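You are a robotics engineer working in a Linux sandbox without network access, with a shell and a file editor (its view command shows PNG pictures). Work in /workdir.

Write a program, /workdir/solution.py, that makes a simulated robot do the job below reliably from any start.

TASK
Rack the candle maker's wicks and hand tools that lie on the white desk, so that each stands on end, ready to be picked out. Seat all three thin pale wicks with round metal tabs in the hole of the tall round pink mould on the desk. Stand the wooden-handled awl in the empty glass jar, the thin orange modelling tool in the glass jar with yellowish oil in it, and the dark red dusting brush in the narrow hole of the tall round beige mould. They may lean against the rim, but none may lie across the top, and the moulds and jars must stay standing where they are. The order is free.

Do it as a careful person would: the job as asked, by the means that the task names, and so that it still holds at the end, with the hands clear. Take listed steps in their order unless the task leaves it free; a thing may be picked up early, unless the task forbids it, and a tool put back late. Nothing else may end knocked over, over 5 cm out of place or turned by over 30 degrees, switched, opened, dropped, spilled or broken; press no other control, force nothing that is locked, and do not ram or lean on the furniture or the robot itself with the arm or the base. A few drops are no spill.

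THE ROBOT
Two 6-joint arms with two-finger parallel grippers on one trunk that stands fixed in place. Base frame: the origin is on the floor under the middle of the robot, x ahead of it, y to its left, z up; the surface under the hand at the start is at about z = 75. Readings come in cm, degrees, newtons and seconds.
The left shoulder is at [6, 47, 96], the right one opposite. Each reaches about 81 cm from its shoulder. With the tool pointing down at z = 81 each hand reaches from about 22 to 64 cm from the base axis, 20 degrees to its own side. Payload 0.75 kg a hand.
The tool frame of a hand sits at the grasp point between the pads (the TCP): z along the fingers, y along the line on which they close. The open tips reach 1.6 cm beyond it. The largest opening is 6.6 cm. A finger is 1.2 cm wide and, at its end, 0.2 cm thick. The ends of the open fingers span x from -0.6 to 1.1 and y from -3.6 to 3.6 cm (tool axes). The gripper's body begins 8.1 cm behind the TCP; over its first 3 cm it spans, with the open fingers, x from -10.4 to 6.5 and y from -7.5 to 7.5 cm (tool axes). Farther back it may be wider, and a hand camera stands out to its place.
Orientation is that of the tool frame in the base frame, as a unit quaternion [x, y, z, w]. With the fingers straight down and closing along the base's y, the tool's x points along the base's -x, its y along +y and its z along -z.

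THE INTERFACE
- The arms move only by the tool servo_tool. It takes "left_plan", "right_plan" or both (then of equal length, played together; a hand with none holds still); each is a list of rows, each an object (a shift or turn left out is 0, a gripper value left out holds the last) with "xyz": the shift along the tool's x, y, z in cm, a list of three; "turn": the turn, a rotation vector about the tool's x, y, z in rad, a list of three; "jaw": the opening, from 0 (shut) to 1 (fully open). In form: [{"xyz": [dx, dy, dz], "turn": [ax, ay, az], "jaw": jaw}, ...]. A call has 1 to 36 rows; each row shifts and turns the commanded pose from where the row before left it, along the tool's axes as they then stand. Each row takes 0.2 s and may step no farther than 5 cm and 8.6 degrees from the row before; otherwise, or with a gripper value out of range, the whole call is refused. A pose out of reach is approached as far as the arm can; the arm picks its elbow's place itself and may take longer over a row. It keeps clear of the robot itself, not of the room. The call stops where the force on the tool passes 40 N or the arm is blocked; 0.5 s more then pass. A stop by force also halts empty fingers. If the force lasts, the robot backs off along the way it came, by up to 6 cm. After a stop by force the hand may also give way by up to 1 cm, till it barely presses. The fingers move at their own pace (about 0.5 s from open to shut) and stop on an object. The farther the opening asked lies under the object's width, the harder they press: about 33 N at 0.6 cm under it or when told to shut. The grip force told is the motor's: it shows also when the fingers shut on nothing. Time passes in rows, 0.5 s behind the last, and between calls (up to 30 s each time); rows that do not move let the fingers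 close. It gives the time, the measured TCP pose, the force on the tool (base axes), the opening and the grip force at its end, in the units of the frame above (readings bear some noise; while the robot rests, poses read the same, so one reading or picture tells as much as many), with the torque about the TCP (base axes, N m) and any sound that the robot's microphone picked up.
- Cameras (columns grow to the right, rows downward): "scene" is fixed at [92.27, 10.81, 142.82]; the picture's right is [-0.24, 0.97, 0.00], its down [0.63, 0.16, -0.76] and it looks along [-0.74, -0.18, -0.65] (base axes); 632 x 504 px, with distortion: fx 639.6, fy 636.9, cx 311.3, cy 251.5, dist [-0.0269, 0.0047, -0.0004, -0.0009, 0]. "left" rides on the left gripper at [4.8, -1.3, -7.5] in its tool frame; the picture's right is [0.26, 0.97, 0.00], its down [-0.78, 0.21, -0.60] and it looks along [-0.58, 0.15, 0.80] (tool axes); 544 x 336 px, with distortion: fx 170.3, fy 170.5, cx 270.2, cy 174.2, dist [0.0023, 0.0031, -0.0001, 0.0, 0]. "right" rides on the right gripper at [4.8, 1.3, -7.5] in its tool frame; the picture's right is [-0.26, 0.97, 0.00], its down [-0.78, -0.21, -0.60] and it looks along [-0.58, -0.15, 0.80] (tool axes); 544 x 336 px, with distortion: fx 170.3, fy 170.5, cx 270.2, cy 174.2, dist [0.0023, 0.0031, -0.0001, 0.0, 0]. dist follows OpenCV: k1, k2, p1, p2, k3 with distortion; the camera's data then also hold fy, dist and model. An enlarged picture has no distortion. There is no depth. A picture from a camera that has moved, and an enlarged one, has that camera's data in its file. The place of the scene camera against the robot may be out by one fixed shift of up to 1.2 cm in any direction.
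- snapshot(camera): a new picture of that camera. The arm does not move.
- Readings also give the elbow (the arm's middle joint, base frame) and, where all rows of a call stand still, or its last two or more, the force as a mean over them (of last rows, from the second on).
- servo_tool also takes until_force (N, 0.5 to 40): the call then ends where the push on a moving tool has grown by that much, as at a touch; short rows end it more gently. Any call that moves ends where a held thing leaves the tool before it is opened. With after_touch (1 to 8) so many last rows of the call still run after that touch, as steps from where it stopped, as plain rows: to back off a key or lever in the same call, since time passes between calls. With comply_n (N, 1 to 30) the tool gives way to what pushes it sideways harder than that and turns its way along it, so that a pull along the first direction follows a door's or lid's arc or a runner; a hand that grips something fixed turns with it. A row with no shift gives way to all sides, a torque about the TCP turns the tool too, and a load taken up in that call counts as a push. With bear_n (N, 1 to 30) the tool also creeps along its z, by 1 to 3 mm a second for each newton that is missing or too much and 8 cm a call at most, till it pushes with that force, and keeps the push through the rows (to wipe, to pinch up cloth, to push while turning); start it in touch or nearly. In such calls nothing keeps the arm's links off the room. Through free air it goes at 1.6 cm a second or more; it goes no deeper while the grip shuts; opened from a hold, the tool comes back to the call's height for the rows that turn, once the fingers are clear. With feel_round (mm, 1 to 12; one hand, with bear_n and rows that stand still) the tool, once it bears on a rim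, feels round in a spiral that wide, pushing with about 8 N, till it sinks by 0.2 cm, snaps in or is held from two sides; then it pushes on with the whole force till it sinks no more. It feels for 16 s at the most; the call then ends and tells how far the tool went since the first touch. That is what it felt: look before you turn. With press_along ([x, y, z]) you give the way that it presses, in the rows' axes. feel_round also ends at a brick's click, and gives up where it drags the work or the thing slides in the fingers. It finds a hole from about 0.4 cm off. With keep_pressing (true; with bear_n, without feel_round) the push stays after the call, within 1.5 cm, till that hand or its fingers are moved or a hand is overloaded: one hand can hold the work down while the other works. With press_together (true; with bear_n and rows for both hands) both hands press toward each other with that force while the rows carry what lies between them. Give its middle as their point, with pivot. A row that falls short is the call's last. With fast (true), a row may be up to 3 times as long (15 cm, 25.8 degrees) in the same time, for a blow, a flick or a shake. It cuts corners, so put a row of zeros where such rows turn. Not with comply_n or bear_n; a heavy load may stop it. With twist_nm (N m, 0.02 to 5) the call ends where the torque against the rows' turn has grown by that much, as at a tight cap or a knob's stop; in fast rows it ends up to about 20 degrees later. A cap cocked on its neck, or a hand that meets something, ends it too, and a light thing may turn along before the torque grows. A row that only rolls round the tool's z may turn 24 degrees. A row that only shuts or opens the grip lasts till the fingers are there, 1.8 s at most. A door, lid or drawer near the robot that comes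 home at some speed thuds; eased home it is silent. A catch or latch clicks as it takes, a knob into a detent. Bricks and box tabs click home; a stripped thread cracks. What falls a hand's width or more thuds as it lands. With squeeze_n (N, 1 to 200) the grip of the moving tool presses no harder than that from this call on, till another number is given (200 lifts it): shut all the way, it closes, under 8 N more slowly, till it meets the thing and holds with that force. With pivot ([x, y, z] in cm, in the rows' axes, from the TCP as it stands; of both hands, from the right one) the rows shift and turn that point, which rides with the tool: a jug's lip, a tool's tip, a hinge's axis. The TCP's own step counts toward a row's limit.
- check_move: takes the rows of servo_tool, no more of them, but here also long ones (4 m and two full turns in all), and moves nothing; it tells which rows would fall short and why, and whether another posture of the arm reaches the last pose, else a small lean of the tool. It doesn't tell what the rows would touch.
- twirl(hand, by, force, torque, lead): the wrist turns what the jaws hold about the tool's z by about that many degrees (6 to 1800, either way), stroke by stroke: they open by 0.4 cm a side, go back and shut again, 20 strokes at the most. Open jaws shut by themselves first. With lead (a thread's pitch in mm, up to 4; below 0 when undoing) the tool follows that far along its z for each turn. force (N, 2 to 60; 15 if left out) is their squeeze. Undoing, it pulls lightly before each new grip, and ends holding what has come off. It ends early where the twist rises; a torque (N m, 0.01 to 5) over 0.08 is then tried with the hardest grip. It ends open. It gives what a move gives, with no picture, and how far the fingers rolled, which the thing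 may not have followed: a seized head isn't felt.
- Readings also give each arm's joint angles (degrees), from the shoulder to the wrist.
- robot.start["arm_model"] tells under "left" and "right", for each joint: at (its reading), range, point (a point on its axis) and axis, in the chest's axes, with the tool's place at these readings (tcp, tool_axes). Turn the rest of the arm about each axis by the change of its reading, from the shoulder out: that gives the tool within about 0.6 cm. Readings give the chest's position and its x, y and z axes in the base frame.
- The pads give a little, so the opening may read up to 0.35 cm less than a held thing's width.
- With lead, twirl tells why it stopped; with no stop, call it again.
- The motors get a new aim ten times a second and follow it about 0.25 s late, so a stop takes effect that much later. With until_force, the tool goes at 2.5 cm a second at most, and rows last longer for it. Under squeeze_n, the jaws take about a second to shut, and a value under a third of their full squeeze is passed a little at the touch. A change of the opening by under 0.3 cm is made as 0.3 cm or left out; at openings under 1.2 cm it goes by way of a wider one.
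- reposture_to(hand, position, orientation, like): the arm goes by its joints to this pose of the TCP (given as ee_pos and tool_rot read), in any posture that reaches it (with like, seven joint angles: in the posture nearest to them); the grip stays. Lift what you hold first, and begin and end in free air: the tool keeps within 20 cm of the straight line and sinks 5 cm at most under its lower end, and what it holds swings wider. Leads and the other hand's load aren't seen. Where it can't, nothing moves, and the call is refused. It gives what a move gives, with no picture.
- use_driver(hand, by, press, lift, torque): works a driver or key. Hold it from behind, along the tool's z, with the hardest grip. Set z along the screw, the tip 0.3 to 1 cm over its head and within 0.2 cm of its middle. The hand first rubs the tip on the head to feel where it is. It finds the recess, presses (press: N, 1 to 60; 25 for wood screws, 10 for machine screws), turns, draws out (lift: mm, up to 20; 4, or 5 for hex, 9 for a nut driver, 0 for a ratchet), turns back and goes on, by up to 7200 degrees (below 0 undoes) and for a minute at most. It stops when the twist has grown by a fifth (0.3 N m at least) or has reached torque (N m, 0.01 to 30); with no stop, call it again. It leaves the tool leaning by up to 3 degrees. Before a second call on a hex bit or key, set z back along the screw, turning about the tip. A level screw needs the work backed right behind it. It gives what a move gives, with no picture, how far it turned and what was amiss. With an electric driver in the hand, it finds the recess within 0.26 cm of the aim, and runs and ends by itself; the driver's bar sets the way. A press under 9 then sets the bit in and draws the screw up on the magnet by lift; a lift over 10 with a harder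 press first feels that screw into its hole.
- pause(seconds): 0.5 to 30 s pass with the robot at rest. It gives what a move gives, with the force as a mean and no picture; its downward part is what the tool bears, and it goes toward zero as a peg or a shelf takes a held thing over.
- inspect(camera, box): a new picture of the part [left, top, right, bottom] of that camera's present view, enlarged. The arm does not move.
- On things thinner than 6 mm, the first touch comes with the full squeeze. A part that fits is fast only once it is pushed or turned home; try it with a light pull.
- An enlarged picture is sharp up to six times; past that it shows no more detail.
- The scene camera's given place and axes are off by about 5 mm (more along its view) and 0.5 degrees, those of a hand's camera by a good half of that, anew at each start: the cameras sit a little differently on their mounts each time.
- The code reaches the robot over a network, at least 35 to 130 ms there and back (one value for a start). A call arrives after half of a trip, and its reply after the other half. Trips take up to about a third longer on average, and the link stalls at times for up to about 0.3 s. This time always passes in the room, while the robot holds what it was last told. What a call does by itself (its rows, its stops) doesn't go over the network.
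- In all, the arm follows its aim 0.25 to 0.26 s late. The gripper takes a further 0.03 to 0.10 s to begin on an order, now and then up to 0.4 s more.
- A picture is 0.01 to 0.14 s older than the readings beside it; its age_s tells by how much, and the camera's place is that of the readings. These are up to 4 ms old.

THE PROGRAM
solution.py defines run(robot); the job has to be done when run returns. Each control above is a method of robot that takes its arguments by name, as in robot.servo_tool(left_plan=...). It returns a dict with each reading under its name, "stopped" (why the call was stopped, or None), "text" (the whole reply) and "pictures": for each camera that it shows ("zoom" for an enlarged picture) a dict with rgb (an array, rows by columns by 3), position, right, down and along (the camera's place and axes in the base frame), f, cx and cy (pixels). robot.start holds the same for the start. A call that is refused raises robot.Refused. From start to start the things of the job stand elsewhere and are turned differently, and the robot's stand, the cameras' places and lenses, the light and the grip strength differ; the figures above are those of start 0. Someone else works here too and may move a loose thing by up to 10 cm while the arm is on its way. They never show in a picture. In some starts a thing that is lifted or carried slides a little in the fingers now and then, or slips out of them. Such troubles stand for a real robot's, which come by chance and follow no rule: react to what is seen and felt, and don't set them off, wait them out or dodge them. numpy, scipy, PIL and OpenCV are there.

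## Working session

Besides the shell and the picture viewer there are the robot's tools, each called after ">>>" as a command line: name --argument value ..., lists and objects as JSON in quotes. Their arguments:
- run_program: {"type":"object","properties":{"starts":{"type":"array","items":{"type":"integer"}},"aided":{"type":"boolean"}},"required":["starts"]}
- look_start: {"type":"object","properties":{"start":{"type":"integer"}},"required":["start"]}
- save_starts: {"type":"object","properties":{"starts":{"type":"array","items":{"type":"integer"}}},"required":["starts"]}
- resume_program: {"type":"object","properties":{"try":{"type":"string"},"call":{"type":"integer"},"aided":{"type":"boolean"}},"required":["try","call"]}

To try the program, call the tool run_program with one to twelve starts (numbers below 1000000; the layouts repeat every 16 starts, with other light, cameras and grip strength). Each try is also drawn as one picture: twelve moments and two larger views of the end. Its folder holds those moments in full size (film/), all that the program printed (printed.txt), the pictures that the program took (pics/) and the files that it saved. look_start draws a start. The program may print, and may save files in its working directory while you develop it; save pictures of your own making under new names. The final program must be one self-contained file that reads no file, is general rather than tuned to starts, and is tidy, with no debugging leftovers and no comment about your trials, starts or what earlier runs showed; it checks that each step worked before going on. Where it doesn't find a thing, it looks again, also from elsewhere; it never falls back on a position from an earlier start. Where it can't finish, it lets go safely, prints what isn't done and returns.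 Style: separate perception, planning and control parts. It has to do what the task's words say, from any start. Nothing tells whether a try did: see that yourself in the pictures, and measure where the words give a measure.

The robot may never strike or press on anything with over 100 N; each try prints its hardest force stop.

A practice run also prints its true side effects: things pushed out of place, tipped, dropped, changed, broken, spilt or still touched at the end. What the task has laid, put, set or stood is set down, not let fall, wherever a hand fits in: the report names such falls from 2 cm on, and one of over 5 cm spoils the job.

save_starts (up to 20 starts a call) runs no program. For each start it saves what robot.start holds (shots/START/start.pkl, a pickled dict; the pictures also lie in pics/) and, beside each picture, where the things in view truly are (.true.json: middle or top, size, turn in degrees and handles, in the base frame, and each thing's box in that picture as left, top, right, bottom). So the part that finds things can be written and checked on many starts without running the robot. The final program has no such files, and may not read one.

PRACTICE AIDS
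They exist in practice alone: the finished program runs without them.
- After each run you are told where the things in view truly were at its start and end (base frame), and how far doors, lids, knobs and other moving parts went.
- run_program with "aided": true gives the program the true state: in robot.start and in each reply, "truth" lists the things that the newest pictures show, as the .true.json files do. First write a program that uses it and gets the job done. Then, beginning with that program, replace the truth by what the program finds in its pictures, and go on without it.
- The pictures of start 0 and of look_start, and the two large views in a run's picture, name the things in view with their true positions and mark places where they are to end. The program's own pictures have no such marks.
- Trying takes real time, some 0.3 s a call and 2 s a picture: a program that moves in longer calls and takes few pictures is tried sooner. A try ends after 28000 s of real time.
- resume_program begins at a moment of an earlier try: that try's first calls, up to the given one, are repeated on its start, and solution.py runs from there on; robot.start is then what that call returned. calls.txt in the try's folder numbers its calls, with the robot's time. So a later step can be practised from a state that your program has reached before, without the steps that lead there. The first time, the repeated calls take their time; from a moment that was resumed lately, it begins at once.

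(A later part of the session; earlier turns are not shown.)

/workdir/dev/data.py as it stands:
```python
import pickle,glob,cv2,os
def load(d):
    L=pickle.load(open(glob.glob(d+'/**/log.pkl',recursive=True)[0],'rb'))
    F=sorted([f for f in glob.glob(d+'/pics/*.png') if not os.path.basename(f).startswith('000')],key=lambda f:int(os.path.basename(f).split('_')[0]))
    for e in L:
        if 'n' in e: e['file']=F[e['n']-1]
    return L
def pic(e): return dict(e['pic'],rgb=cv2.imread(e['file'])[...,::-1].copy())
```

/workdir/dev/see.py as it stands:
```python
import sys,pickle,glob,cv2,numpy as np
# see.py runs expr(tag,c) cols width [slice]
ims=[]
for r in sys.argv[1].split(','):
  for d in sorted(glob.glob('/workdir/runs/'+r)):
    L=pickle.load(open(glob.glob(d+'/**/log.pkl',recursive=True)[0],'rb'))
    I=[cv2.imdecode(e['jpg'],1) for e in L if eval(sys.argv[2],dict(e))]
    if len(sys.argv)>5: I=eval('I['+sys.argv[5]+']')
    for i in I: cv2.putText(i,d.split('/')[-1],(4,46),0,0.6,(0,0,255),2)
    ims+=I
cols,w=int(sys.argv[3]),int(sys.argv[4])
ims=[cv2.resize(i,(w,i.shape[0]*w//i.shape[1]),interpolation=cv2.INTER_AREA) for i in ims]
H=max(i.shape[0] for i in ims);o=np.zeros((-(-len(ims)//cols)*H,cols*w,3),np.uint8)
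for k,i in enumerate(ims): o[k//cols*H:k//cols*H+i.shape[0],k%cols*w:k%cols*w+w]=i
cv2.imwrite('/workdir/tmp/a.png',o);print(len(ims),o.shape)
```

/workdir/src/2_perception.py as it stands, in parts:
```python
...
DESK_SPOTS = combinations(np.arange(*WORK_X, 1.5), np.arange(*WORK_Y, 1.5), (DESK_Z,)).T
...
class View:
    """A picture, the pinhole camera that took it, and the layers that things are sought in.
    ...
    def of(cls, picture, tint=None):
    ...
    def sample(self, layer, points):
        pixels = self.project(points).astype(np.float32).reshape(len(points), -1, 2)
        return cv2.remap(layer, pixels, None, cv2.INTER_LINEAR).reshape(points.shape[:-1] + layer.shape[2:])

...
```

```bash
cd /workdir && python dev/see.py 037_start403,035_start403 "tag=='nopin'" 4 420; grep -n "NOPIN\|Trying\|held\|tab \|RACK\|measured\|seating" runs/037_start403/out.txt | cut -c1-130 | head -120
```

```text
10 (771, 1680, 3)
2:   4 c16 RACK wick [32.63 27.83 75.32] 1.1 left [7.8 1.  0.  0. ] [-36.   9. 124.   0.  47. 143.]
9:  27 c39   seating 0.2 [ -3.  41. 101. -94.  90. 142.] [-0.56 -0.33 -3.9 ] away [0.   0.94 0.33]
11:  31 c43     held 1.11 [-1.1  -0.84 -0.78] pin s 0.85 0.1 r-0
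12:  37 c50     held 0.50 [-0.67  0.68 -0.72] pin r 0.59 1.7 r4
13:  37 c50   measured rough [-2.01 -0.84  2.07] doubt 0.20 mis 0.2 tilt 1.1 
14:  42 c54     tab 0.96 [0. 0. 0.] pin s 0.92 0.0 r0
15:  42 c58   NOPIN r 0.30 1.8 r2
16:  49 c65     tab 0.92 [ 0.2  -0.02 -0.05] pin r 0.65 2.9 r4
17:  55 c72   NOPIN r 0.41 1.4 r1
18:Trying again: the wick can't be made out over the pink mould
20:  65 c89   seating 0.0 [ -8.  31. 122.  54. -76. -23.] [ 0.65  0.   -3.9 ] away [-0.48  0.81  0.33]
21:  73 c92     held 1.00 [-0.32  0.12  0.12] pin s 0.83 0.1 r-0
22:  78 c99     held 0.31 [ 0.62 -0.87  0.74] pin r 0.81 1.5 r2
23:  78 c99     held 0.35 [1.99 0.01 5.48] pin r 0.81 1.5 r2
24:  89 c106   NOPIN r 0.35 3.0 r3
25:  96 c113     held 0.29 [ 0.7  -0.61  0.49] pin r 0.86 1.5 r3
26:  96 c113     held 0.34 [ 1.83 -0.06  5.49] pin r 0.86 1.5 r3
27:Trying again: the wick can't be made out over the pink mould
29: 108 c129   seating 0.0 [-45.  30. 124. -49. -75.  18.] [ 0.33 -0.56 -3.9 ] away [-0.94 -0.01  0.33]
30: 116 c132     held 1.08 [1.31 0.58 0.12] pin s 0.95 0.1 r-0
31: 121 c139     held 0.78 [ 0.97 -0.18  0.67] pin r 0.87 0.8 r1
32: 121 c139   measured rough [ 1.51 -1.02  4.31] doubt 0.27 mis 0.6 tilt 5.6 
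33: 129 c147     tab 0.96 [-0.02  0.2   0.18] pin s 0.95 0.1 r-0
34: 129 c151     tab 0.81 [ 0.08 -0.04  0.03] pin r 0.78 1.0 r2
35: 129 c151   measured fine [ 0.4  -0.44  0.9 ] doubt 0.22 mis 0.0 tilt 1.3 
40: 157 c190 RACK wick [31.87 20.94 75.32] 5.0 left [7.8 1.  0.  0. ] [-45.  15. 115.   0.  50. 134.]
47: 180 c213   seating 3.1 [-51.  33. 122. -67. -82.  23.] [ 0.    0.65 -3.9 ] away [-0.91 -0.24  0.33]
49: 186 c217     held 1.00 [-0.5  -0.06 -0.29] pin s 0.97 0.1 r-0
50: 192 c224     held 1.04 [ 0.14 -0.01  0.23] pin r 0.85 1.3 r1
51: 192 c224   measured rough [-1.53  1.91  3.5 ] doubt 0.38 mis 0.1 tilt 2.8 
52: 200 c233     tab 0.88 [0.08 0.13 0.11] pin s 0.91 0.1 r0
53: 200 c237     tab 0.88 [-0.07 -0.02 -0.1 ] pin r 0.81 0.8 r2
54: 207 c244     tab 0.74 [-0.17  0.01  0.02] pin r 0.70 2.6 r6
55: 215 c251   NOPIN r 0.30 3.6 r-1
56:Trying again: the wick can't be made out over the pink mould
57: 220 c254   TIGHT left 3.5 3.5 10.2 apart 45.0 held 0.3
59: 224 c268   seating 3.4 [ -49.   31.  122.  112.   79. -156.] [ 0.    0.65 -3.9 ] away [-0.91 -0.26  0.33]
60: 231 c271     held 0.98 [-0.24 -0.29 -0.56] pin s 0.97 0.1 r-0
61: 236 c278     held 1.03 [-0.19  0.07 -0.22] pin r 0.85 0.8 r2
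62: 236 c278   measured rough [-1.25  1.9   2.87] doubt 0.42 mis 0.1 tilt 1.2 
63: 243 c285     tab 0.87 [0.07 0.07 0.06] pin s 0.97 0.0 r-0
64: 243 c289     tab 0.67 [-0.1  -0.03 -0.16] pin r 0.89 0.9 r2
65: 250 c296     tab 0.75 [ 0.12 -0.01 -0.02] pin r 0.75 2.8 r2
66: 257 c303   NOPIN r 0.18 0.4 r8
67:Trying again: the wick can't be made out over the pink mould
68: 262 c306   TIGHT left 3.4 3.4 10.2 apart 43.0 held 0.4
70: 266 c320   seating 4.2 [-34.  25. 138. -21. -76.   4.] [ 0.    0.65 -3.9 ] away [-0.92  0.21  0.33]
71: 273 c323     held 1.00 [-0.27  0.27  0.26] pin s 0.96 0.1 r-0
72: 278 c330     held 0.93 [ 0.15 -0.13  0.42] pin r 0.80 0.6 r4
73: 278 c330   measured rough [-1.36  2.63  3.45] doubt 0.25 mis 0.1 tilt 0.8 
74: 286 c337     tab 0.87 [0.05 0.02 0.01] pin s 0.97 0.1 r-0
75: 286 c341     tab 0.84 [-0.02 -0.04 -0.1 ] pin r 0.94 0.9 r4
76: 286 c341   measured fine [0.09 0.72 0.56] doubt 0.18 mis 0.0 tilt 0.4 
81: 319 c384 RACK wick [42.58 12.9  75.32] 4.7 left [ 7. -1. 20.  0.] [-38.  49.  56. -12.  90. 144.]
89: 344 c410   seating 2.2 [ -56.   24.  120.  -84.  -65. -142.] [-0.65  0.   -3.9 ] away [-0.91 -0.24  0.33]
91: 355 c415     held 0.98 [-1.45  0.58  0.61] pin s 0.95 0.1 r-0
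92: 360 c422     held 0.87 [0.7  0.1  0.88] pin r 0.87 2.0 r3
93: 360 c422   measured rough [-4.36 -0.25  4.36] doubt 0.29 mis 0.3 tilt 1.8 
94: 365 c426     tab 0.95 [-0.06 -0.08 -0.07] pin s 0.92 0.0 r-0
95: 365 c430     tab 0.77 [0.17 0.03 0.29] pin r 0.61 1.0 r4
96: 365 c430   measured fine [-0.61 -0.4   1.21] doubt 0.21 mis 0.1 tilt 0.1 
101: 396 c468 RACK modelling tool [36.76 -9.96 75.45] 1.1 left [10.2 -1.  25.  -5. ] [-59.  52.  53. -12.  52.  39.]
109: 420 c495   seating 0.2 [-47.  45.  55.  43.  52.  88.] [-0.8  -1.39 -6.1 ] away [-0.94 -0.01  0.33]
112: 424 c500     held 0.86 [-0.57 -0.22 -0.38] pin s 0.84 0.1 r-0
113: 428 c507     held 0.38 [ 0.58 -0.6   0.93] pin r 0.65 2.5 r3
114: 428 c507     held 0.36 [ 0.85 -0.87  1.69] pin r 0.65 2.5 r3
115: 435 c514     held 0.43 [0.31 0.21 0.65] pin r 0.50 2.1 r1
116: 435 c514     held 0.43 [0.31 0.21 0.65] pin r 0.50 2.1 r1
117: 442 c521     held 0.39 [ 0.17 -0.05  0.59] pin r 0.70 2.3 r4
118: 442 c521     held 0.39 [ 0.17 -0.05  0.59] pin r 0.70 2.3 r4
119:Trying again: the modelling tool can't be made out over the jar with oil
121: 452 c537   seating 0.2 [ -47.   45.   55. -137.  -52.  -92.] [-0.8  -1.39 -6.1 ] away [-0.94 -0.01  0.33]
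122: 461 c540     held 0.84 [-0.79  0.27 -0.23] pin s 0.87 0.0 r0
123: 465 c547     held 0.39 [0.15 0.04 0.58] pin r 0.69 2.4 r3
124: 465 c547     held 0.39 [0.15 0.04 0.58] pin r 0.69 2.4 r3
125: 472 c554   NOPIN r 0.42 2.0 r1
126: 478 c561     held 0.38 [ 0.15 -0.01  0.3 ] pin r 0.67 2.4 r4
127: 478 c561     held 0.38 [ 0.15 -0.01  0.3 ] pin r 0.67 2.4 r4
128:Trying again: the modelling tool can't be made out over the jar with oil
130: 489 c577   seating 0.4 [-48.  34.  87.  97.  33.  37.] [-0.  -1.6 -6.1] away [-0.92  0.2   0.33]
131: 496 c580     held 0.86 [-1.43 -0.6  -0.78] pin s 0.89 0.0 r0
132: 501 c587     held 0.69 [ 0.26 -0.15  0.47] pin r 0.71 1.9 r3
133: 501 c587   measured rough [-1.81 -1.33  3.15] doubt 0.41 mis 0.1 tilt 27.2 
134: 506 c593     held 0.85 [ 0.07  0.23 -0.27] pin s 0.86 0.0 r-0
135: 506 c597     held 0.78 [-0.4   0.25 -0.13] pin r 0.64 1.0 r3
136: 506 c597   measured fine [0.07 0.38 0.28] doubt 0.41 mis 0.0 tilt 26.1 
141: 542 c644 RACK awl [37.97  5.36 75.76] 1.2 left [10.6  1.  10.   0. ] [-49.  47.  59.  -8.  80. -51.]
150: 563 c670   seating 0.1 [ -56.   41.   66. -120.  -47.   82.] [-1.39 -0.8  -6.1 ] away [-0.94  0.1   0.33]
154: 567 c676     held 0.91 [-0.7  -0.13 -0.09] pin s 0.85 0.1 r-0
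155: 572 c683     held 0.59 [-0.17  0.88 -0.08] pin r 0.78 1.8 r5
156: 572 c683   measured rough [-0.75  0.29  2.78] doubt 0.56 mis 0.1 tilt 27.4 
157: 578 c690     held 0.90 [-0.16 -0.23 -0.07] pin s 0.79 0.1 r0
158: 578 c694     held 0.54 [-0.04  0.71  0.07] pin r 0.76 1.6 r5
159: 578 c694   measured fine [-0.1   0.1   0.59] doubt 0.56 mis 0.1 tilt 26.1 
164: 610 c739 RACK brush [ 45.11 -30.63  75.53] 1.1 right [ 8.6 -1.  10.   0. ] [ 22.  19. 109.   3.  42. -16.]
169: 629 c758   seating 0.4 [  59.   26.  114. -115.   52.  -52.] [-0.  -0.2 -2.6] away [-0.92 -0.19  0.33]
171: 635 c762     held 0.97 [ 1.22 -1.5  -0.85] pin s 0.85 0.1 r-0
172: 640 c769     held 0.63 [ 0.2  -0.35  0.03] pin l 1.00 0.8 r0
173: 640 c769   measured rough [ 1.55 -1.8   3.39] doubt 0.24 mis 0.3 tilt 15.7 
174: 647 c776     held 0.83 [ 0.16  0.01 -0.09] pin s 0.90 0.0 r0
175: 647 c780     held 0.75 [ 0.06 -0.37 -0.04] pin l 0.99 2.3 r1
176: 647 c780   measured fine [ 0.27 -0.27  0.76] doubt 0.22 mis 0.2 tilt 15.1 
177: 651 c785     held 0.85 [-0.11  0.28 -0.13] pin s 0.88 0.0 r0
178: 651 c789     held 0.78 [ 0.01 -0.39  0.01] pin l 0.99 2.5 r-1
179: 651 c789   measured fine [-0.11 -0.05  0.74] doubt 0.22 mis 0.2 tilt 16.0 
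```

View /workdir/tmp/a.png

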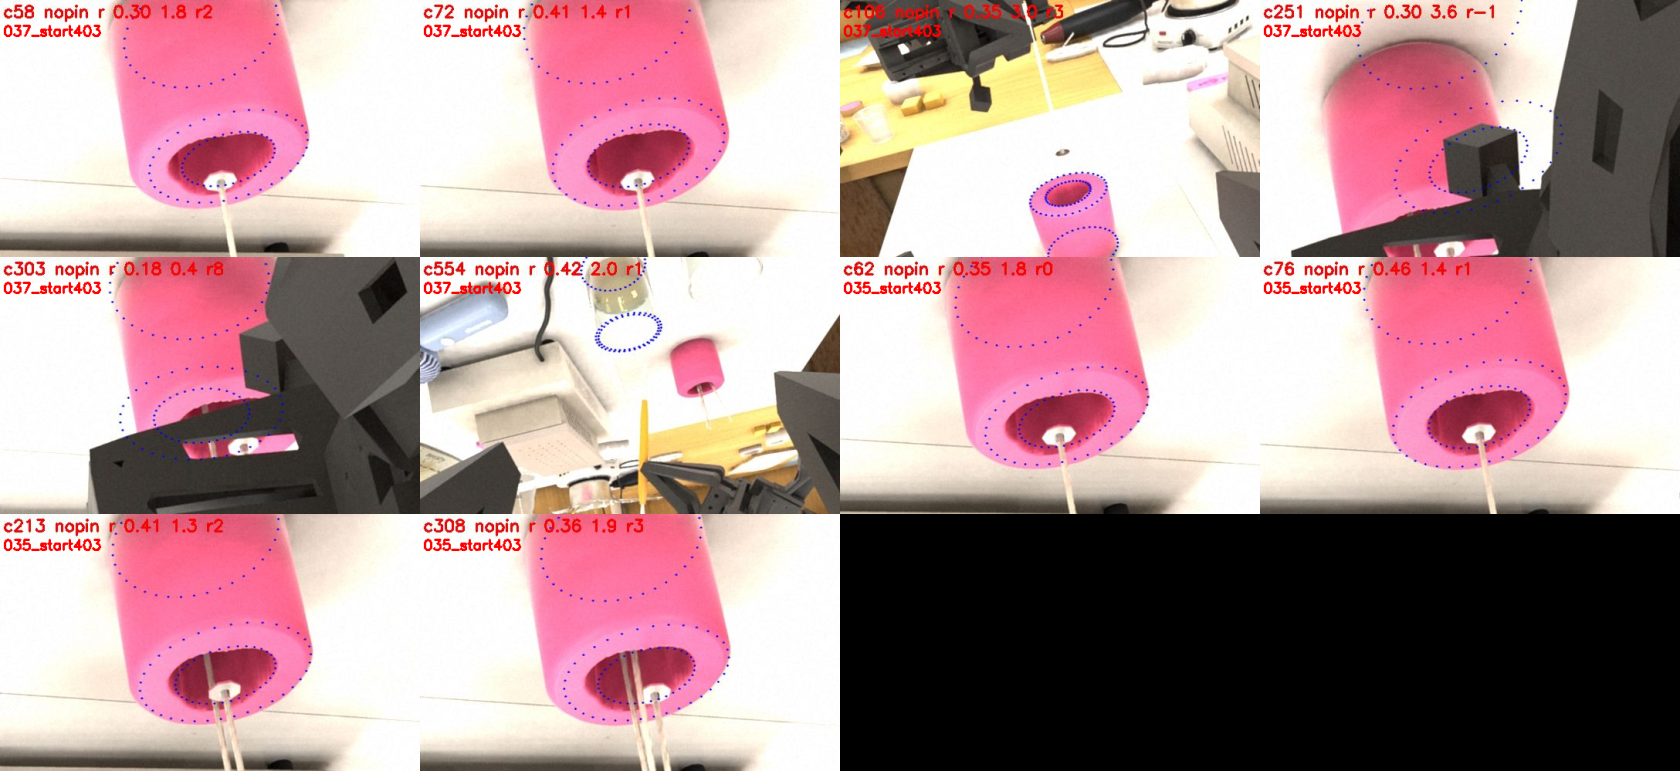

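```bash
cd /workdir && cat dev/lib.py; ls shots | sort -n | tr '\n' ' '; ls dev; df -h . | tail -1; du -sh runs shots; ls runs/037_start403/pics | head -8
```

```text
import sys,time,glob;sys.path.insert(0,'/workdir/dev')
from data import *
exec(compile(''.join(open('/workdir/'+f).read() for f in ['src/1_head.py','dev/truth.py','src/2_perception.py','src/3_planning.py','src/4_control.py']),'all','exec'))
def sheet(ims,cols,out,w=None):
    ims=[np.clip(i,0,255).astype(np.uint8) for i in ims];ims=[np.dstack([i]*3) if i.ndim==2 else i for i in ims]
    if w: ims=[cv2.resize(i,(w,i.shape[0]*w//i.shape[1]),interpolation=cv2.INTER_AREA) for i in ims]
    H=max(i.shape[0] for i in ims);W=max(i.shape[1] for i in ims);R=-(-len(ims)//cols);o=np.zeros((R*H,cols*W,3),np.uint8)
    for k,i in enumerate(ims): o[k//cols*H:k//cols*H+i.shape[0],k%cols*W:k%cols*W+i.shape[1]]=i
    cv2.imwrite(out,o[...,::-1])
def label(im,t,y=22,s=0.7):
    im=np.ascontiguousarray(np.clip(im,0,255).astype(np.uint8));cv2.putText(im,str(t),(4,y),0,s,(255,0,0),2);return im
def wide_tint(d,cam):
    import json
    f='%s/pics/000_%s'%(d,cam)
    p=json.load(open(f+'.json'));p=p.get('camera',p) if isinstance(p.get('camera'),dict) else p
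    return View.of(dict(p,rgb=cv2.imread(f+'.png')[...,::-1])).tint
def centre(r): return r.at(r.kind.length/2)
def draw_rod(im,v,r,c=(0,0,255)):
    s=np.linspace(0,r.kind.length,40);side=unit(np.cross(r.axis,r.foot-v.place));R=r.kind.radius(s)[:,None]+(0.15 if r.kind.tab else 0)
    P=v.project(np.r_[r.at(s)+R*side,(r.at(s)-R*side)[::-1]]);cv2.polylines(im,[np.int32(P*16)],True,c,1,cv2.LINE_AA,4)
    P=v.project(arc(r.foot[None],side[None],np.cross(side,r.axis)[None],r.kind.tab or .1,np.arange(0,360,20))[0]);cv2.polylines(im,[np.int32(P*16)],True,(0,200,0),1,cv2.LINE_AA,4)
def draw_holder(im,v,h,c=(0,0,255)):
    for r,z in((h.kind.hole,0),(h.kind.radius,0),(h.kind.radius,h.kind.height)):
        P=v.project(h.mouth-z*UP+r*heading(np.arange(0,360,10)*DEG))
        for p in P: cv2.circle(im,tuple(np.int32(p*16)),12,c,-1,cv2.LINE_AA,4)
KINDS={k.name:k for k in ROD_KINDS+HOLDER_KINDS}
def thing(x): return x if not isinstance(x,(list,tuple)) else Rod(KINDS[x[1]],x[2],x[3]) if len(x) and isinstance(x[0],str) and x[0]=='rod' else Holder(KINDS[x[1]],x[2]) if len(x) and isinstance(x[0],str) else [thing(y) for y in x]
def log(run):
    d=glob.glob('/workdir/runs/'+run)[0];L=pickle.load(open(d+'/log.pkl','rb'))
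    F=sorted([f for f in glob.glob(d+'/pics/*.png') if not os.path.basename(f).startswith('000')],key=lambda f:int(os.path.basename(f).split('_')[0]))
    for e in L: e['F']=F;e['run']=os.path.basename(d)
    return L
def view_of(e):
    import json
    if isinstance(e['n'],tuple):
        T=[]
        for f in e['F'][e['n'][0]-1:e['n'][1]]:
            if 'zoom' not in f: continue
            p=json.load(open(f[:-4]+'.json'));p=p['camera'] if isinstance(p.get('camera'),dict) else p
            T.append(View.of(dict(p,rgb=cv2.imread(f)[...,::-1]),e['tint']).but(place=e['place']))
        return plan_view(T,DESK_SPOTS.min(0)[:2]-6,DESK_SPOTS.max(0)[:2]+6)
    return View(cv2.imread(e['F'][e['n']-1])[...,::-1].astype(np.float32),e['place'],e['matrix'],e['tint'])
0 1 2 3 4 5 6 7 8 9 10 11 12 13 14 15 aided.sh
build.sh
data.py
debug.py
edit.py
exp.py
feeltest.py
kin.py
lib.py
mont.py
picktest.py
pinkend.py
plantest.py
probe.py
probe2.py
see.py
show.py
stub.py
t1.py
t_aim.py
t_check.py
t_close.py
t_cmp.py
t_crop.py
t_false.py
t_held.py
t_moved.py
t_pin.py
t_stand.py
t_survey.py
t_wick.py
t_width.py
tri.py
truth.py
truthfit.py
/dev/vda        252G   12G   71G  14% /
9.6G	runs
47M	shots
000_left.json
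000_left.png
000_right.json
000_right.png
000_scene.json
000_scene.png
005_zoom.json
005_zoom.png
```

>>> save_starts --starts '[403,500,501,502,503,504,505,506,507,508,509,510,511,512,513,514,515,516,517,518]'

```text
shots/403: start.pkl, pics/000_scene.true.json, pics/000_right.true.json, pics/000_left.true.json
shots/500: start.pkl, pics/000_scene.true.json, pics/000_right.true.json, pics/000_left.true.json
shots/501: start.pkl, pics/000_scene.true.json, pics/000_right.true.json, pics/000_left.true.json
shots/502: start.pkl, pics/000_scene.true.json, pics/000_right.true.json, pics/000_left.true.json
shots/503: start.pkl, pics/000_scene.true.json, pics/000_right.true.json, pics/000_left.true.json
shots/504: start.pkl, pics/000_scene.true.json, pics/000_right.true.json, pics/000_left.true.json
shots/505: start.pkl, pics/000_scene.true.json, pics/000_right.true.json, pics/000_left.true.json
shots/506: start.pkl, pics/000_scene.true.json, pics/000_right.true.json, pics/000_left.true.json
shots/507: start.pkl, pics/000_scene.true.json, pics/000_right.true.json, pics/000_left.true.json
shots/508: start.pkl, pics/000_scene.true.json, pics/000_right.true.json, pics/000_left.true.json
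shots/509: start.pkl, pics/000_scene.true.json, pics/000_right.true.json, pics/000_left.true.json
shots/510: start.pkl, pics/000_scene.true.json, pics/000_right.true.json, pics/000_left.true.json
shots/511: start.pkl, pics/000_scene.true.json, pics/000_right.true.json, pics/000_left.true.json
shots/512: start.pkl, pics/000_scene.true.json, pics/000_right.true.json, pics/000_left.true.json
shots/513: start.pkl, pics/000_scene.true.json, pics/000_right.true.json, pics/000_left.true.json
shots/514: start.pkl, pics/000_scene.true.json, pics/000_right.true.json, pics/000_left.true.json
shots/515: start.pkl, pics/000_scene.true.json, pics/000_right.true.json, pics/000_left.true.json
shots/516: start.pkl, pics/000_scene.true.json, pics/000_right.true.json, pics/000_left.true.json
shots/517: start.pkl, pics/000_scene.true.json, pics/000_right.true.json, pics/000_left.true.json
shots/518: start.pkl, pics/000_scene.true.json, pics/000_right.true.json, pics/000_left.true.json
```

```bash
cd /workdir && cat > dev/t_expo.py <<'E'
exec(open('dev/lib.py').read())
import json
seen={}
for d in sorted(glob.glob('runs/0[2-9]*_start*'))+sorted(glob.glob('shots/*')):
    s=int(d.split('start')[-1].split('/')[-1])
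    if s in seen or not os.path.exists(d+'/pics/000_left.png'): continue
    row=[]
    for cam in('scene','left','right'):
        f='%s/pics/000_%s'%(d,cam);p=json.load(open(f+'.json'));p=p['camera'] if isinstance(p.get('camera'),dict) else p
        v=View.of(dict(p,rgb=cv2.imread(f+'.png')[...,::-1]))
        c=v.sample(v.rgb,DESK_SPOTS[None])[0];c=c[c.min(1)>0.55*np.sort(c.min(1))[-20]]
        row.append(((np.exp(v.tint)-8).round().astype(int),np.mean(c.min(1)>250),np.mean(c.max(1)>250)))
    seen[s]=row
for i,cam in enumerate(('scene','left','right')):
    o=sorted(seen,key=lambda s:-seen[s][i][1]-seen[s][i][2]-seen[s][i][0].mean()/255)
    print(cam,len(o));print('  ',*['%d %s %.2f %.2f;'%(s,*seen[s][i]) for s in o[:10]]);print('   dark',*['%d %s;'%(s,seen[s][i][0]) for s in o[-4:]])
E
python dev/t_expo.py
```

```text
scene 103
   518 [221 215 204] 0.04 0.07; 205 [217 214 207] 0.04 0.06; 409 [209 206 200] 0.06 0.06; 501 [216 220 220] 0.00 0.02; 0 [217 219 216] 0.00 0.01; 208 [207 204 196] 0.03 0.04; 417 [209 208 204] 0.02 0.03; 513 [201 199 200] 0.03 0.04; 406 [215 208 195] 0.00 0.04; 24 [217 211 204] 0.00 0.02;
   dark 215 [172 168 162]; 32 [176 169 155]; 26 [171 167 158]; 510 [168 164 158];
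left 103
   105 [238 224 211] 0.04 0.22; 312 [231 224 216] 0.06 0.15; 19 [234 221 206] 0.03 0.18; 402 [211 222 219] 0.04 0.11; 207 [215 217 215] 0.04 0.05; 4 [210 209 197] 0.03 0.04; 6 [212 210 207] 0.02 0.03; 500 [210 211 204] 0.02 0.03; 506 [223 207 192] 0.00 0.04; 124 [218 211 203] 0.01 0.02;
   dark 113 [172 161 147]; 411 [156 154 152]; 301 [152 156 151]; 516 [155 147 139];
right 103
   403 [254 254 252] 0.49 0.73; 309 [254 254 250] 0.48 0.62; 30 [231 234 229] 0.08 0.09; 8 [234 228 216] 0.07 0.11; 514 [225 222 218] 0.08 0.09; 405 [226 221 209] 0.07 0.09; 1 [232 222 209] 0.04 0.09; 413 [216 221 220] 0.05 0.07; 511 [223 215 201] 0.05 0.10; 501 [221 216 210] 0.06 0.06;
   dark 500 [173 168 160]; 404 [164 167 165]; 12 [168 163 153]; 105 [132 132 127];
```

>>> save_starts --starts '[519,520,521,522,523,524,525,526,527,528,529,530,531,532,533,534,535,536,537,538]'

```text
shots/519: start.pkl, pics/000_scene.true.json, pics/000_right.true.json, pics/000_left.true.json
shots/520: start.pkl, pics/000_scene.true.json, pics/000_right.true.json, pics/000_left.true.json
shots/521: start.pkl, pics/000_scene.true.json, pics/000_right.true.json, pics/000_left.true.json
shots/522: start.pkl, pics/000_scene.true.json, pics/000_right.true.json, pics/000_left.true.json
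shots/523: start.pkl, pics/000_scene.true.json, pics/000_right.true.json, pics/000_left.true.json
shots/524: start.pkl, pics/000_scene.true.json, pics/000_right.true.json, pics/000_left.true.json
shots/525: start.pkl, pics/000_scene.true.json, pics/000_right.true.json, pics/000_left.true.json
shots/526: start.pkl, pics/000_scene.true.json, pics/000_right.true.json, pics/000_left.true.json
shots/527: start.pkl, pics/000_scene.true.json, pics/000_right.true.json, pics/000_left.true.json
shots/528: start.pkl, pics/000_scene.true.json, pics/000_right.true.json, pics/000_left.true.json
shots/529: start.pkl, pics/000_scene.true.json, pics/000_right.true.json, pics/000_left.true.json
shots/530: start.pkl, pics/000_scene.true.json, pics/000_right.true.json, pics/000_left.true.json
shots/531: start.pkl, pics/000_scene.true.json, pics/000_right.true.json, pics/000_left.true.json
shots/532: start.pkl, pics/000_scene.true.json, pics/000_right.true.json, pics/000_left.true.json
shots/533: start.pkl, pics/000_scene.true.json, pics/000_right.true.json, pics/000_left.true.json
shots/534: start.pkl, pics/000_scene.true.json, pics/000_right.true.json, pics/000_left.true.json
shots/535: start.pkl, pics/000_scene.true.json, pics/000_right.true.json, pics/000_left.true.json
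shots/536: start.pkl, pics/000_scene.true.json, pics/000_right.true.json, pics/000_left.true.json
shots/537: start.pkl, pics/000_scene.true.json, pics/000_right.true.json, pics/000_left.true.json
shots/538: start.pkl, pics/000_scene.true.json, pics/000_right.true.json, pics/000_left.true.json
```

>>> save_starts --starts '[539,540,541,542,543,544,545,546,547,548,549,550,551,552,553,554,555,556,557,558]'

```text
shots/539: start.pkl, pics/000_scene.true.json, pics/000_right.true.json, pics/000_left.true.json
shots/540: start.pkl, pics/000_scene.true.json, pics/000_right.true.json, pics/000_left.true.json
shots/541: start.pkl, pics/000_scene.true.json, pics/000_right.true.json, pics/000_left.true.json
shots/542: start.pkl, pics/000_scene.true.json, pics/000_right.true.json, pics/000_left.true.json
shots/543: start.pkl, pics/000_scene.true.json, pics/000_right.true.json, pics/000_left.true.json
shots/544: start.pkl, pics/000_scene.true.json, pics/000_right.true.json, pics/000_left.true.json
shots/545: start.pkl, pics/000_scene.true.json, pics/000_right.true.json, pics/000_left.true.json
shots/546: start.pkl, pics/000_scene.true.json, pics/000_right.true.json, pics/000_left.true.json
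shots/547: start.pkl, pics/000_scene.true.json, pics/000_right.true.json, pics/000_left.true.json
shots/548: start.pkl, pics/000_scene.true.json, pics/000_right.true.json, pics/000_left.true.json
shots/549: start.pkl, pics/000_scene.true.json, pics/000_right.true.json, pics/000_left.true.json
shots/550: start.pkl, pics/000_scene.true.json, pics/000_right.true.json, pics/000_left.true.json
shots/551: start.pkl, pics/000_scene.true.json, pics/000_right.true.json, pics/000_left.true.json
shots/552: start.pkl, pics/000_scene.true.json, pics/000_right.true.json, pics/000_left.true.json
shots/553: start.pkl, pics/000_scene.true.json, pics/000_right.true.json, pics/000_left.true.json
shots/554: start.pkl, pics/000_scene.true.json, pics/000_right.true.json, pics/000_left.true.json
shots/555: start.pkl, pics/000_scene.true.json, pics/000_right.true.json, pics/000_left.true.json
shots/556: start.pkl, pics/000_scene.true.json, pics/000_right.true.json, pics/000_left.true.json
shots/557: start.pkl, pics/000_scene.true.json, pics/000_right.true.json, pics/000_left.true.json
shots/558: start.pkl, pics/000_scene.true.json, pics/000_right.true.json, pics/000_left.true.json
```

>>> save_starts --starts '[559,560,561,562,563,564,565,566,567,568,569,570,571,572,573,574,575,576,577,578]'

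```text
shots/559: start.pkl, pics/000_scene.true.json, pics/000_right.true.json, pics/000_left.true.json
shots/560: start.pkl, pics/000_scene.true.json, pics/000_right.true.json, pics/000_left.true.json
shots/561: start.pkl, pics/000_scene.true.json, pics/000_right.true.json, pics/000_left.true.json
shots/562: start.pkl, pics/000_scene.true.json, pics/000_right.true.json, pics/000_left.true.json
shots/563: start.pkl, pics/000_scene.true.json, pics/000_right.true.json, pics/000_left.true.json
shots/564: start.pkl, pics/000_scene.true.json, pics/000_right.true.json, pics/000_left.true.json
shots/565: start.pkl, pics/000_scene.true.json, pics/000_right.true.json, pics/000_left.true.json
shots/566: start.pkl, pics/000_scene.true.json, pics/000_right.true.json, pics/000_left.true.json
shots/567: start.pkl, pics/000_scene.true.json, pics/000_right.true.json, pics/000_left.true.json
shots/568: start.pkl, pics/000_scene.true.json, pics/000_right.true.json, pics/000_left.true.json
shots/569: start.pkl, pics/000_scene.true.json, pics/000_right.true.json, pics/000_left.true.json
shots/570: start.pkl, pics/000_scene.true.json, pics/000_right.true.json, pics/000_left.true.json
shots/571: start.pkl, pics/000_scene.true.json, pics/000_right.true.json, pics/000_left.true.json
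shots/572: start.pkl, pics/000_scene.true.json, pics/000_right.true.json, pics/000_left.true.json
shots/573: start.pkl, pics/000_scene.true.json, pics/000_right.true.json, pics/000_left.true.json
shots/574: start.pkl, pics/000_scene.true.json, pics/000_right.true.json, pics/000_left.true.json
shots/575: start.pkl, pics/000_scene.true.json, pics/000_right.true.json, pics/000_left.true.json
shots/576: start.pkl, pics/000_scene.true.json, pics/000_right.true.json, pics/000_left.true.json
shots/577: start.pkl, pics/000_scene.true.json, pics/000_right.true.json, pics/000_left.true.json
shots/578: start.pkl, pics/000_scene.true.json, pics/000_right.true.json, pics/000_left.true.json
```

>>> save_starts --starts '[579,580,581,582,583,584,585,586,587,588,589,590,591,592,593,594,595,596,597,598]'

```text
shots/579: start.pkl, pics/000_scene.true.json, pics/000_right.true.json, pics/000_left.true.json
shots/580: start.pkl, pics/000_scene.true.json, pics/000_right.true.json, pics/000_left.true.json
shots/581: start.pkl, pics/000_scene.true.json, pics/000_right.true.json, pics/000_left.true.json
shots/582: start.pkl, pics/000_scene.true.json, pics/000_right.true.json, pics/000_left.true.json
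shots/583: start.pkl, pics/000_scene.true.json, pics/000_right.true.json, pics/000_left.true.json
shots/584: start.pkl, pics/000_scene.true.json, pics/000_right.true.json, pics/000_left.true.json
shots/585: start.pkl, pics/000_scene.true.json, pics/000_right.true.json, pics/000_left.true.json
shots/586: start.pkl, pics/000_scene.true.json, pics/000_right.true.json, pics/000_left.true.json
shots/587: start.pkl, pics/000_scene.true.json, pics/000_right.true.json, pics/000_left.true.json
shots/588: start.pkl, pics/000_scene.true.json, pics/000_right.true.json, pics/000_left.true.json
shots/589: start.pkl, pics/000_scene.true.json, pics/000_right.true.json, pics/000_left.true.json
shots/590: start.pkl, pics/000_scene.true.json, pics/000_right.true.json, pics/000_left.true.json
shots/591: start.pkl, pics/000_scene.true.json, pics/000_right.true.json, pics/000_left.true.json
shots/592: start.pkl, pics/000_scene.true.json, pics/000_right.true.json, pics/000_left.true.json
shots/593: start.pkl, pics/000_scene.true.json, pics/000_right.true.json, pics/000_left.true.json
shots/594: start.pkl, pics/000_scene.true.json, pics/000_right.true.json, pics/000_left.true.json
shots/595: start.pkl, pics/000_scene.true.json, pics/000_right.true.json, pics/000_left.true.json
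shots/596: start.pkl, pics/000_scene.true.json, pics/000_right.true.json, pics/000_left.true.json
shots/597: start.pkl, pics/000_scene.true.json, pics/000_right.true.json, pics/000_left.true.json
shots/598: start.pkl, pics/000_scene.true.json, pics/000_right.true.json, pics/000_left.true.json
```

>>> save_starts --starts '[599,600,601,602,603,604,605,606,607,608,609,610,611,612,613,614,615,616,617,618]'

```text
shots/599: start.pkl, pics/000_scene.true.json, pics/000_right.true.json, pics/000_left.true.json
shots/600: start.pkl, pics/000_scene.true.json, pics/000_right.true.json, pics/000_left.true.json
shots/601: start.pkl, pics/000_scene.true.json, pics/000_right.true.json, pics/000_left.true.json
shots/602: start.pkl, pics/000_scene.true.json, pics/000_right.true.json, pics/000_left.true.json
shots/603: start.pkl, pics/000_scene.true.json, pics/000_right.true.json, pics/000_left.true.json
shots/604: start.pkl, pics/000_scene.true.json, pics/000_right.true.json, pics/000_left.true.json
shots/605: start.pkl, pics/000_scene.true.json, pics/000_right.true.json, pics/000_left.true.json
shots/606: start.pkl, pics/000_scene.true.json, pics/000_right.true.json, pics/000_left.true.json
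shots/607: start.pkl, pics/000_scene.true.json, pics/000_right.true.json, pics/000_left.true.json
shots/608: start.pkl, pics/000_scene.true.json, pics/000_right.true.json, pics/000_left.true.json
shots/609: start.pkl, pics/000_scene.true.json, pics/000_right.true.json, pics/000_left.true.json
shots/610: start.pkl, pics/000_scene.true.json, pics/000_right.true.json, pics/000_left.true.json
shots/611: start.pkl, pics/000_scene.true.json, pics/000_right.true.json, pics/000_left.true.json
shots/612: start.pkl, pics/000_scene.true.json, pics/000_right.true.json, pics/000_left.true.json
shots/613: start.pkl, pics/000_scene.true.json, pics/000_right.true.json, pics/000_left.true.json
shots/614: start.pkl, pics/000_scene.true.json, pics/000_right.true.json, pics/000_left.true.json
shots/615: start.pkl, pics/000_scene.true.json, pics/000_right.true.json, pics/000_left.true.json
shots/616: start.pkl, pics/000_scene.true.json, pics/000_right.true.json, pics/000_left.true.json
shots/617: start.pkl, pics/000_scene.true.json, pics/000_right.true.json, pics/000_left.true.json
shots/618: start.pkl, pics/000_scene.true.json, pics/000_right.true.json, pics/000_left.true.json
```

```bash
cd /workdir && python dev/t_expo.py
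```

```text
scene 203
   563 [254 253 247] 0.39 0.55; 539 [227 223 214] 0.05 0.07; 593 [229 220 205] 0.03 0.10; 580 [221 216 206] 0.04 0.08; 518 [221 215 204] 0.04 0.07; 605 [216 216 209] 0.04 0.06; 205 [217 214 207] 0.04 0.06; 409 [209 206 200] 0.06 0.06; 610 [229 215 201] 0.00 0.07; 596 [229 218 205] 0.00 0.05;
   dark 569 [170 165 159]; 510 [168 164 158]; 531 [144 155 157]; 582 [149 152 146];
left 203
   105 [238 224 211] 0.04 0.22; 312 [231 224 216] 0.06 0.15; 19 [234 221 206] 0.03 0.18; 544 [206 207 202] 0.08 0.12; 402 [211 222 219] 0.04 0.11; 608 [230 221 208] 0.02 0.10; 605 [222 214 204] 0.03 0.10; 207 [215 217 215] 0.04 0.05; 602 [215 212 200] 0.02 0.05; 4 [210 209 197] 0.03 0.04;
   dark 574 [159 152 142]; 610 [154 150 145]; 522 [155 149 138]; 516 [155 147 139];
right 203
   403 [254 254 252] 0.49 0.73; 309 [254 254 250] 0.48 0.62; 571 [236 232 222] 0.06 0.14; 544 [237 222 212] 0.06 0.15; 30 [231 234 229] 0.08 0.09; 8 [234 228 216] 0.07 0.11; 588 [229 227 221] 0.08 0.10; 618 [229 226 221] 0.08 0.10; 605 [235 227 215] 0.06 0.11; 514 [225 222 218] 0.08 0.09;
   dark 562 [161 161 157]; 556 [164 157 150]; 527 [154 149 140]; 105 [132 132 127];
```

View /workdir/shots/563/pics/000_scene.png

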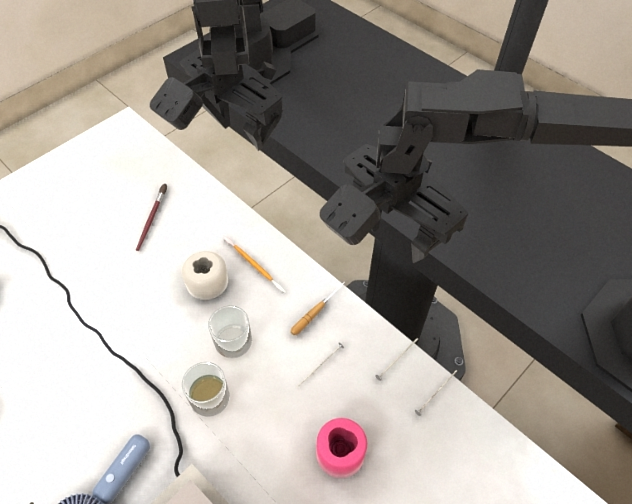

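>>> run_program --starts '[563,531,516,544]'

```text
start 563: the program ran to its end; ended at 478 s after 578 calls; force stops 0; side effects: none; picture: runs/044_start563/film.png
truly, at the start (base frame, cm): tabbed wick middle [32.0, 20.0, 75.3], turned -90.0 degrees; tall pink tulip mould middle [49.6, 23.8, 78.0], turned 20.0 degrees; tabbed wick middle [42.0, 12.0, 75.4], turned -90.0 degrees; tabbed wick middle [32.0, 28.0, 75.3], turned -90.0 degrees; wooden awl middle [34.4, 4.4, 75.7], turned -176.0 degrees; empty candle jar middle [49.0, -1.0, 78.4], turned -90.0 degrees; orange modelling tool middle [36.4, -10.3, 75.5], turned -91.0 degrees; empty candle jar middle [57.8, 3.8, 78.4], turned -157.0 degrees; dusting brush middle [43.0, -32.0, 75.6], turned -145.0 degrees; tall rosebud mould middle [44.9, -12.8, 78.0], turned 7.0 degrees; warming plate cord middle [64.9, -24.0, 75.7]
truly, at the end (base frame, cm): tabbed wick middle [49.8, 23.1, 82.0], turned 4.0 degrees; tall pink tulip mould middle [49.6, 23.8, 78.0], turned 20.0 degrees; tabbed wick middle [47.8, 23.6, 82.0], turned -139.0 degrees; tabbed wick middle [49.5, 24.5, 82.0], turned 70.0 degrees; wooden awl middle [50.1, -2.0, 81.2], turned 140.0 degrees; empty candle jar middle [49.0, -1.0, 78.4], turned -90.0 degrees; orange modelling tool middle [58.8, 0.8, 82.4], turned -64.0 degrees; empty candle jar middle [57.5, 3.2, 78.4], turned -164.0 degrees; dusting brush middle [48.7, -14.5, 84.8], turned -24.0 degrees; tall rosebud mould middle [44.9, -12.8, 78.0], turned 7.0 degrees
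truly, parts that move: fan button slides from 0 (shut) to 2 (open) mm: -0 at the start, -0 to -0 on the way, -0 at the end; fan rotor turns from 0 (shut) to 360 (open) degrees: 0 at the start, 0 to 0 on the way, 0 at the end; wick case lid turns from 0 (shut) to 125 (open) degrees: -0 at the start, -0 to -0 on the way, -0 at the end; dial turns from 0 (shut) to 355 (open) degrees: 0 at the start, 0 to 0 on the way, 0 at the end
All wicks and tools stand in their holders.

start 531: the program ran to its end; ended at 492 s after 587 calls; force stops 0; side effects: none; picture: runs/044_start531/film.png
truly, at the start (base frame, cm): tabbed wick middle [32.0, 20.0, 75.3], turned -90.0 degrees; tall pink tulip mould middle [49.6, 23.8, 78.0], turned 20.0 degrees; tabbed wick middle [42.0, 12.0, 75.4], turned -90.0 degrees; tabbed wick middle [32.0, 28.0, 75.3], turned -90.0 degrees; wooden awl middle [34.4, 4.5, 75.7], turned -176.0 degrees; empty candle jar middle [49.0, -1.0, 78.4], turned -90.0 degrees; orange modelling tool middle [36.4, -10.3, 75.5], turned -91.0 degrees; empty candle jar middle [57.8, 3.8, 78.4], turned -157.0 degrees; dusting brush middle [43.0, -32.0, 75.6], turned -145.0 degrees; tall rosebud mould middle [44.9, -12.8, 78.0], turned 7.0 degrees; warming plate cord middle [64.9, -24.0, 75.7]
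truly, at the end (base frame, cm): tabbed wick middle [50.3, 23.9, 82.0], turned 128.0 degrees; tall pink tulip mould middle [49.6, 23.8, 78.0], turned 20.0 degrees; tabbed wick middle [49.6, 25.0, 82.0], turned 167.0 degrees; tabbed wick middle [49.0, 23.6, 82.0], turned 109.0 degrees; wooden awl middle [50.5, -1.0, 81.2], turned 174.0 degrees; empty candle jar middle [49.0, -1.0, 78.4], turned -90.0 degrees; orange modelling tool middle [59.6, 5.9, 82.4], turned -128.0 degrees; empty candle jar middle [57.8, 3.8, 78.4], turned -157.0 degrees; dusting brush middle [48.5, -11.1, 84.8], turned 27.0 degrees; tall rosebud mould middle [44.9, -12.8, 78.0], turned 7.0 degrees; small weighing cup middle [21.5, 67.5, 77.3], turned -90.0 degrees
truly, parts that move: fan button slides from 0 (shut) to 2 (open) mm: -0 at the start, -0 to -0 on the way, -0 at the end; fan rotor turns from 0 (shut) to 360 (open) degrees: 0 at the start, 0 to 0 on the way, 0 at the end; dial turns from 0 (shut) to 355 (open) degrees: 0 at the start, 0 to 0 on the way, 0 at the end
All wicks and tools stand in their holders.

start 516: the program ran to its end; ended at 492 s after 584 calls; force stops 0; side effects: none; picture: runs/044_start516/film.png
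truly, at the start (base frame, cm): tabbed wick middle [27.0, 20.0, 75.3], turned -90.0 degrees; tall pink tulip mould middle [46.2, 22.1, 78.0], turned -108.0 degrees; tabbed wick middle [37.0, 12.0, 75.4], turned -90.0 degrees; tabbed wick middle [27.0, 28.0, 75.3], turned -90.0 degrees; wooden awl middle [34.8, -1.1, 75.7], turned -46.0 degrees; empty candle jar middle [52.9, 1.8, 78.4], turned -91.0 degrees; orange modelling tool middle [24.3, -22.5, 75.5], turned -98.0 degrees; empty candle jar middle [48.0, 11.1, 78.4], turned 66.0 degrees; dusting brush middle [32.0, -42.9, 75.6], turned -76.0 degrees; tall rosebud mould middle [43.1, -12.7, 78.0], turned -71.0 degrees; warming plate middle [68.8, 26.3, 80.4], turned -88.0 degrees; fan button middle [70.4, 4.1, 77.9], slid to -0.0 (shut 0.0, open 0.2)
truly, at the end (base frame, cm): tabbed wick middle [45.5, 21.9, 82.0], turned 144.0 degrees; tall pink tulip mould middle [46.2, 22.1, 78.0], turned -108.0 degrees; tabbed wick middle [46.8, 21.6, 82.0], turned 162.0 degrees; tabbed wick middle [46.5, 23.9, 82.0], turned 154.0 degrees; wooden awl middle [54.1, 2.7, 81.2], turned -143.0 degrees; empty candle jar middle [52.9, 1.8, 78.4], turned -91.0 degrees; orange modelling tool middle [50.7, 10.8, 82.5], turned 179.0 degrees; empty candle jar middle [48.0, 11.1, 78.4], turned 66.0 degrees; dusting brush middle [47.0, -11.9, 84.8], turned 13.0 degrees; tall rosebud mould middle [43.1, -12.7, 78.0], turned -71.0 degrees; small weighing cup middle [16.5, 67.5, 77.3], turned -90.0 degrees
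truly, parts that move: fan button slides from 0 (shut) to 2 (open) mm: -0 at the start, -0 to -0 on the way, -0 at the end; fan rotor turns from 0 (shut) to 360 (open) degrees: 0 at the start, 0 to 0 on the way, 0 at the end; top drawer unit drawer slides from 0 (shut) to 535 (open) mm: 0 at the start, 0 to 0 on the way, 0 at the end; dial turns from 0 (shut) to 355 (open) degrees: 0 at the start, 0 to 0 on the way, 0 at the end
All wicks and tools stand in their holders.

start 544: the program ran to its end; ended at 492 s after 562 calls; force stops 0; side effects: none; picture: runs/044_start544/film.png
truly, at the start (base frame, cm): tabbed wick middle [27.0, 20.0, 75.3], turned -90.0 degrees; tall pink tulip mould middle [41.8, 21.4, 78.0], turned -148.0 degrees; tabbed wick middle [37.0, 12.0, 75.4], turned -90.0 degrees; tabbed wick middle [27.0, 28.0, 75.3], turned -90.0 degrees; wooden awl middle [24.3, 5.0, 75.7], turned -96.0 degrees; empty candle jar middle [50.3, -5.6, 78.4], turned -169.0 degrees; orange modelling tool middle [34.2, -11.8, 75.5], turned -89.0 degrees; empty candle jar middle [49.4, 7.4, 78.4], turned -178.0 degrees; dusting brush middle [24.8, -21.8, 75.6], turned -86.0 degrees; tall rosebud mould middle [46.7, -23.8, 78.0], turned 87.0 degrees; warming plate middle [68.8, 26.3, 80.4], turned -88.0 degrees
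truly, at the end (base frame, cm): tabbed wick middle [41.3, 21.0, 82.0], turned 49.0 degrees; tall pink tulip mould middle [41.8, 21.4, 78.0], turned -148.0 degrees; tabbed wick middle [42.6, 21.3, 82.0], turned 140.0 degrees; tabbed wick middle [41.6, 23.2, 82.0], turned 19.0 degrees; wooden awl middle [51.4, -4.6, 81.2], turned -126.0 degrees; empty candle jar middle [50.3, -5.6, 78.4], turned -169.0 degrees; orange modelling tool middle [51.7, 8.8, 82.4], turned -148.0 degrees; empty candle jar middle [49.4, 7.4, 78.4], turned -178.0 degrees; dusting brush middle [42.9, -22.8, 84.8], turned 163.0 degrees; tall rosebud mould middle [46.7, -23.8, 78.0], turned 87.0 degrees; small weighing cup middle [16.5, 67.5, 77.3], turned -90.0 degrees; warming plate cord middle [59.9, -24.0, 75.7]
truly, parts that move: fan button slides from 0 (shut) to 2 (open) mm: -0 at the start, -0 to -0 on the way, -0 at the end; fan rotor turns from 0 (shut) to 360 (open) degrees: 0 at the start, 0 to 0 on the way, 0 at the end; wick case lid turns from 0 (shut) to 125 (open) degrees: -0 at the start, -0 to -0 on the way, -0 at the end; dial turns from 0 (shut) to 355 (open) degrees: 0 at the start, 0 to 0 on the way, 0 at the end
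All wicks and tools stand in their holders.
```

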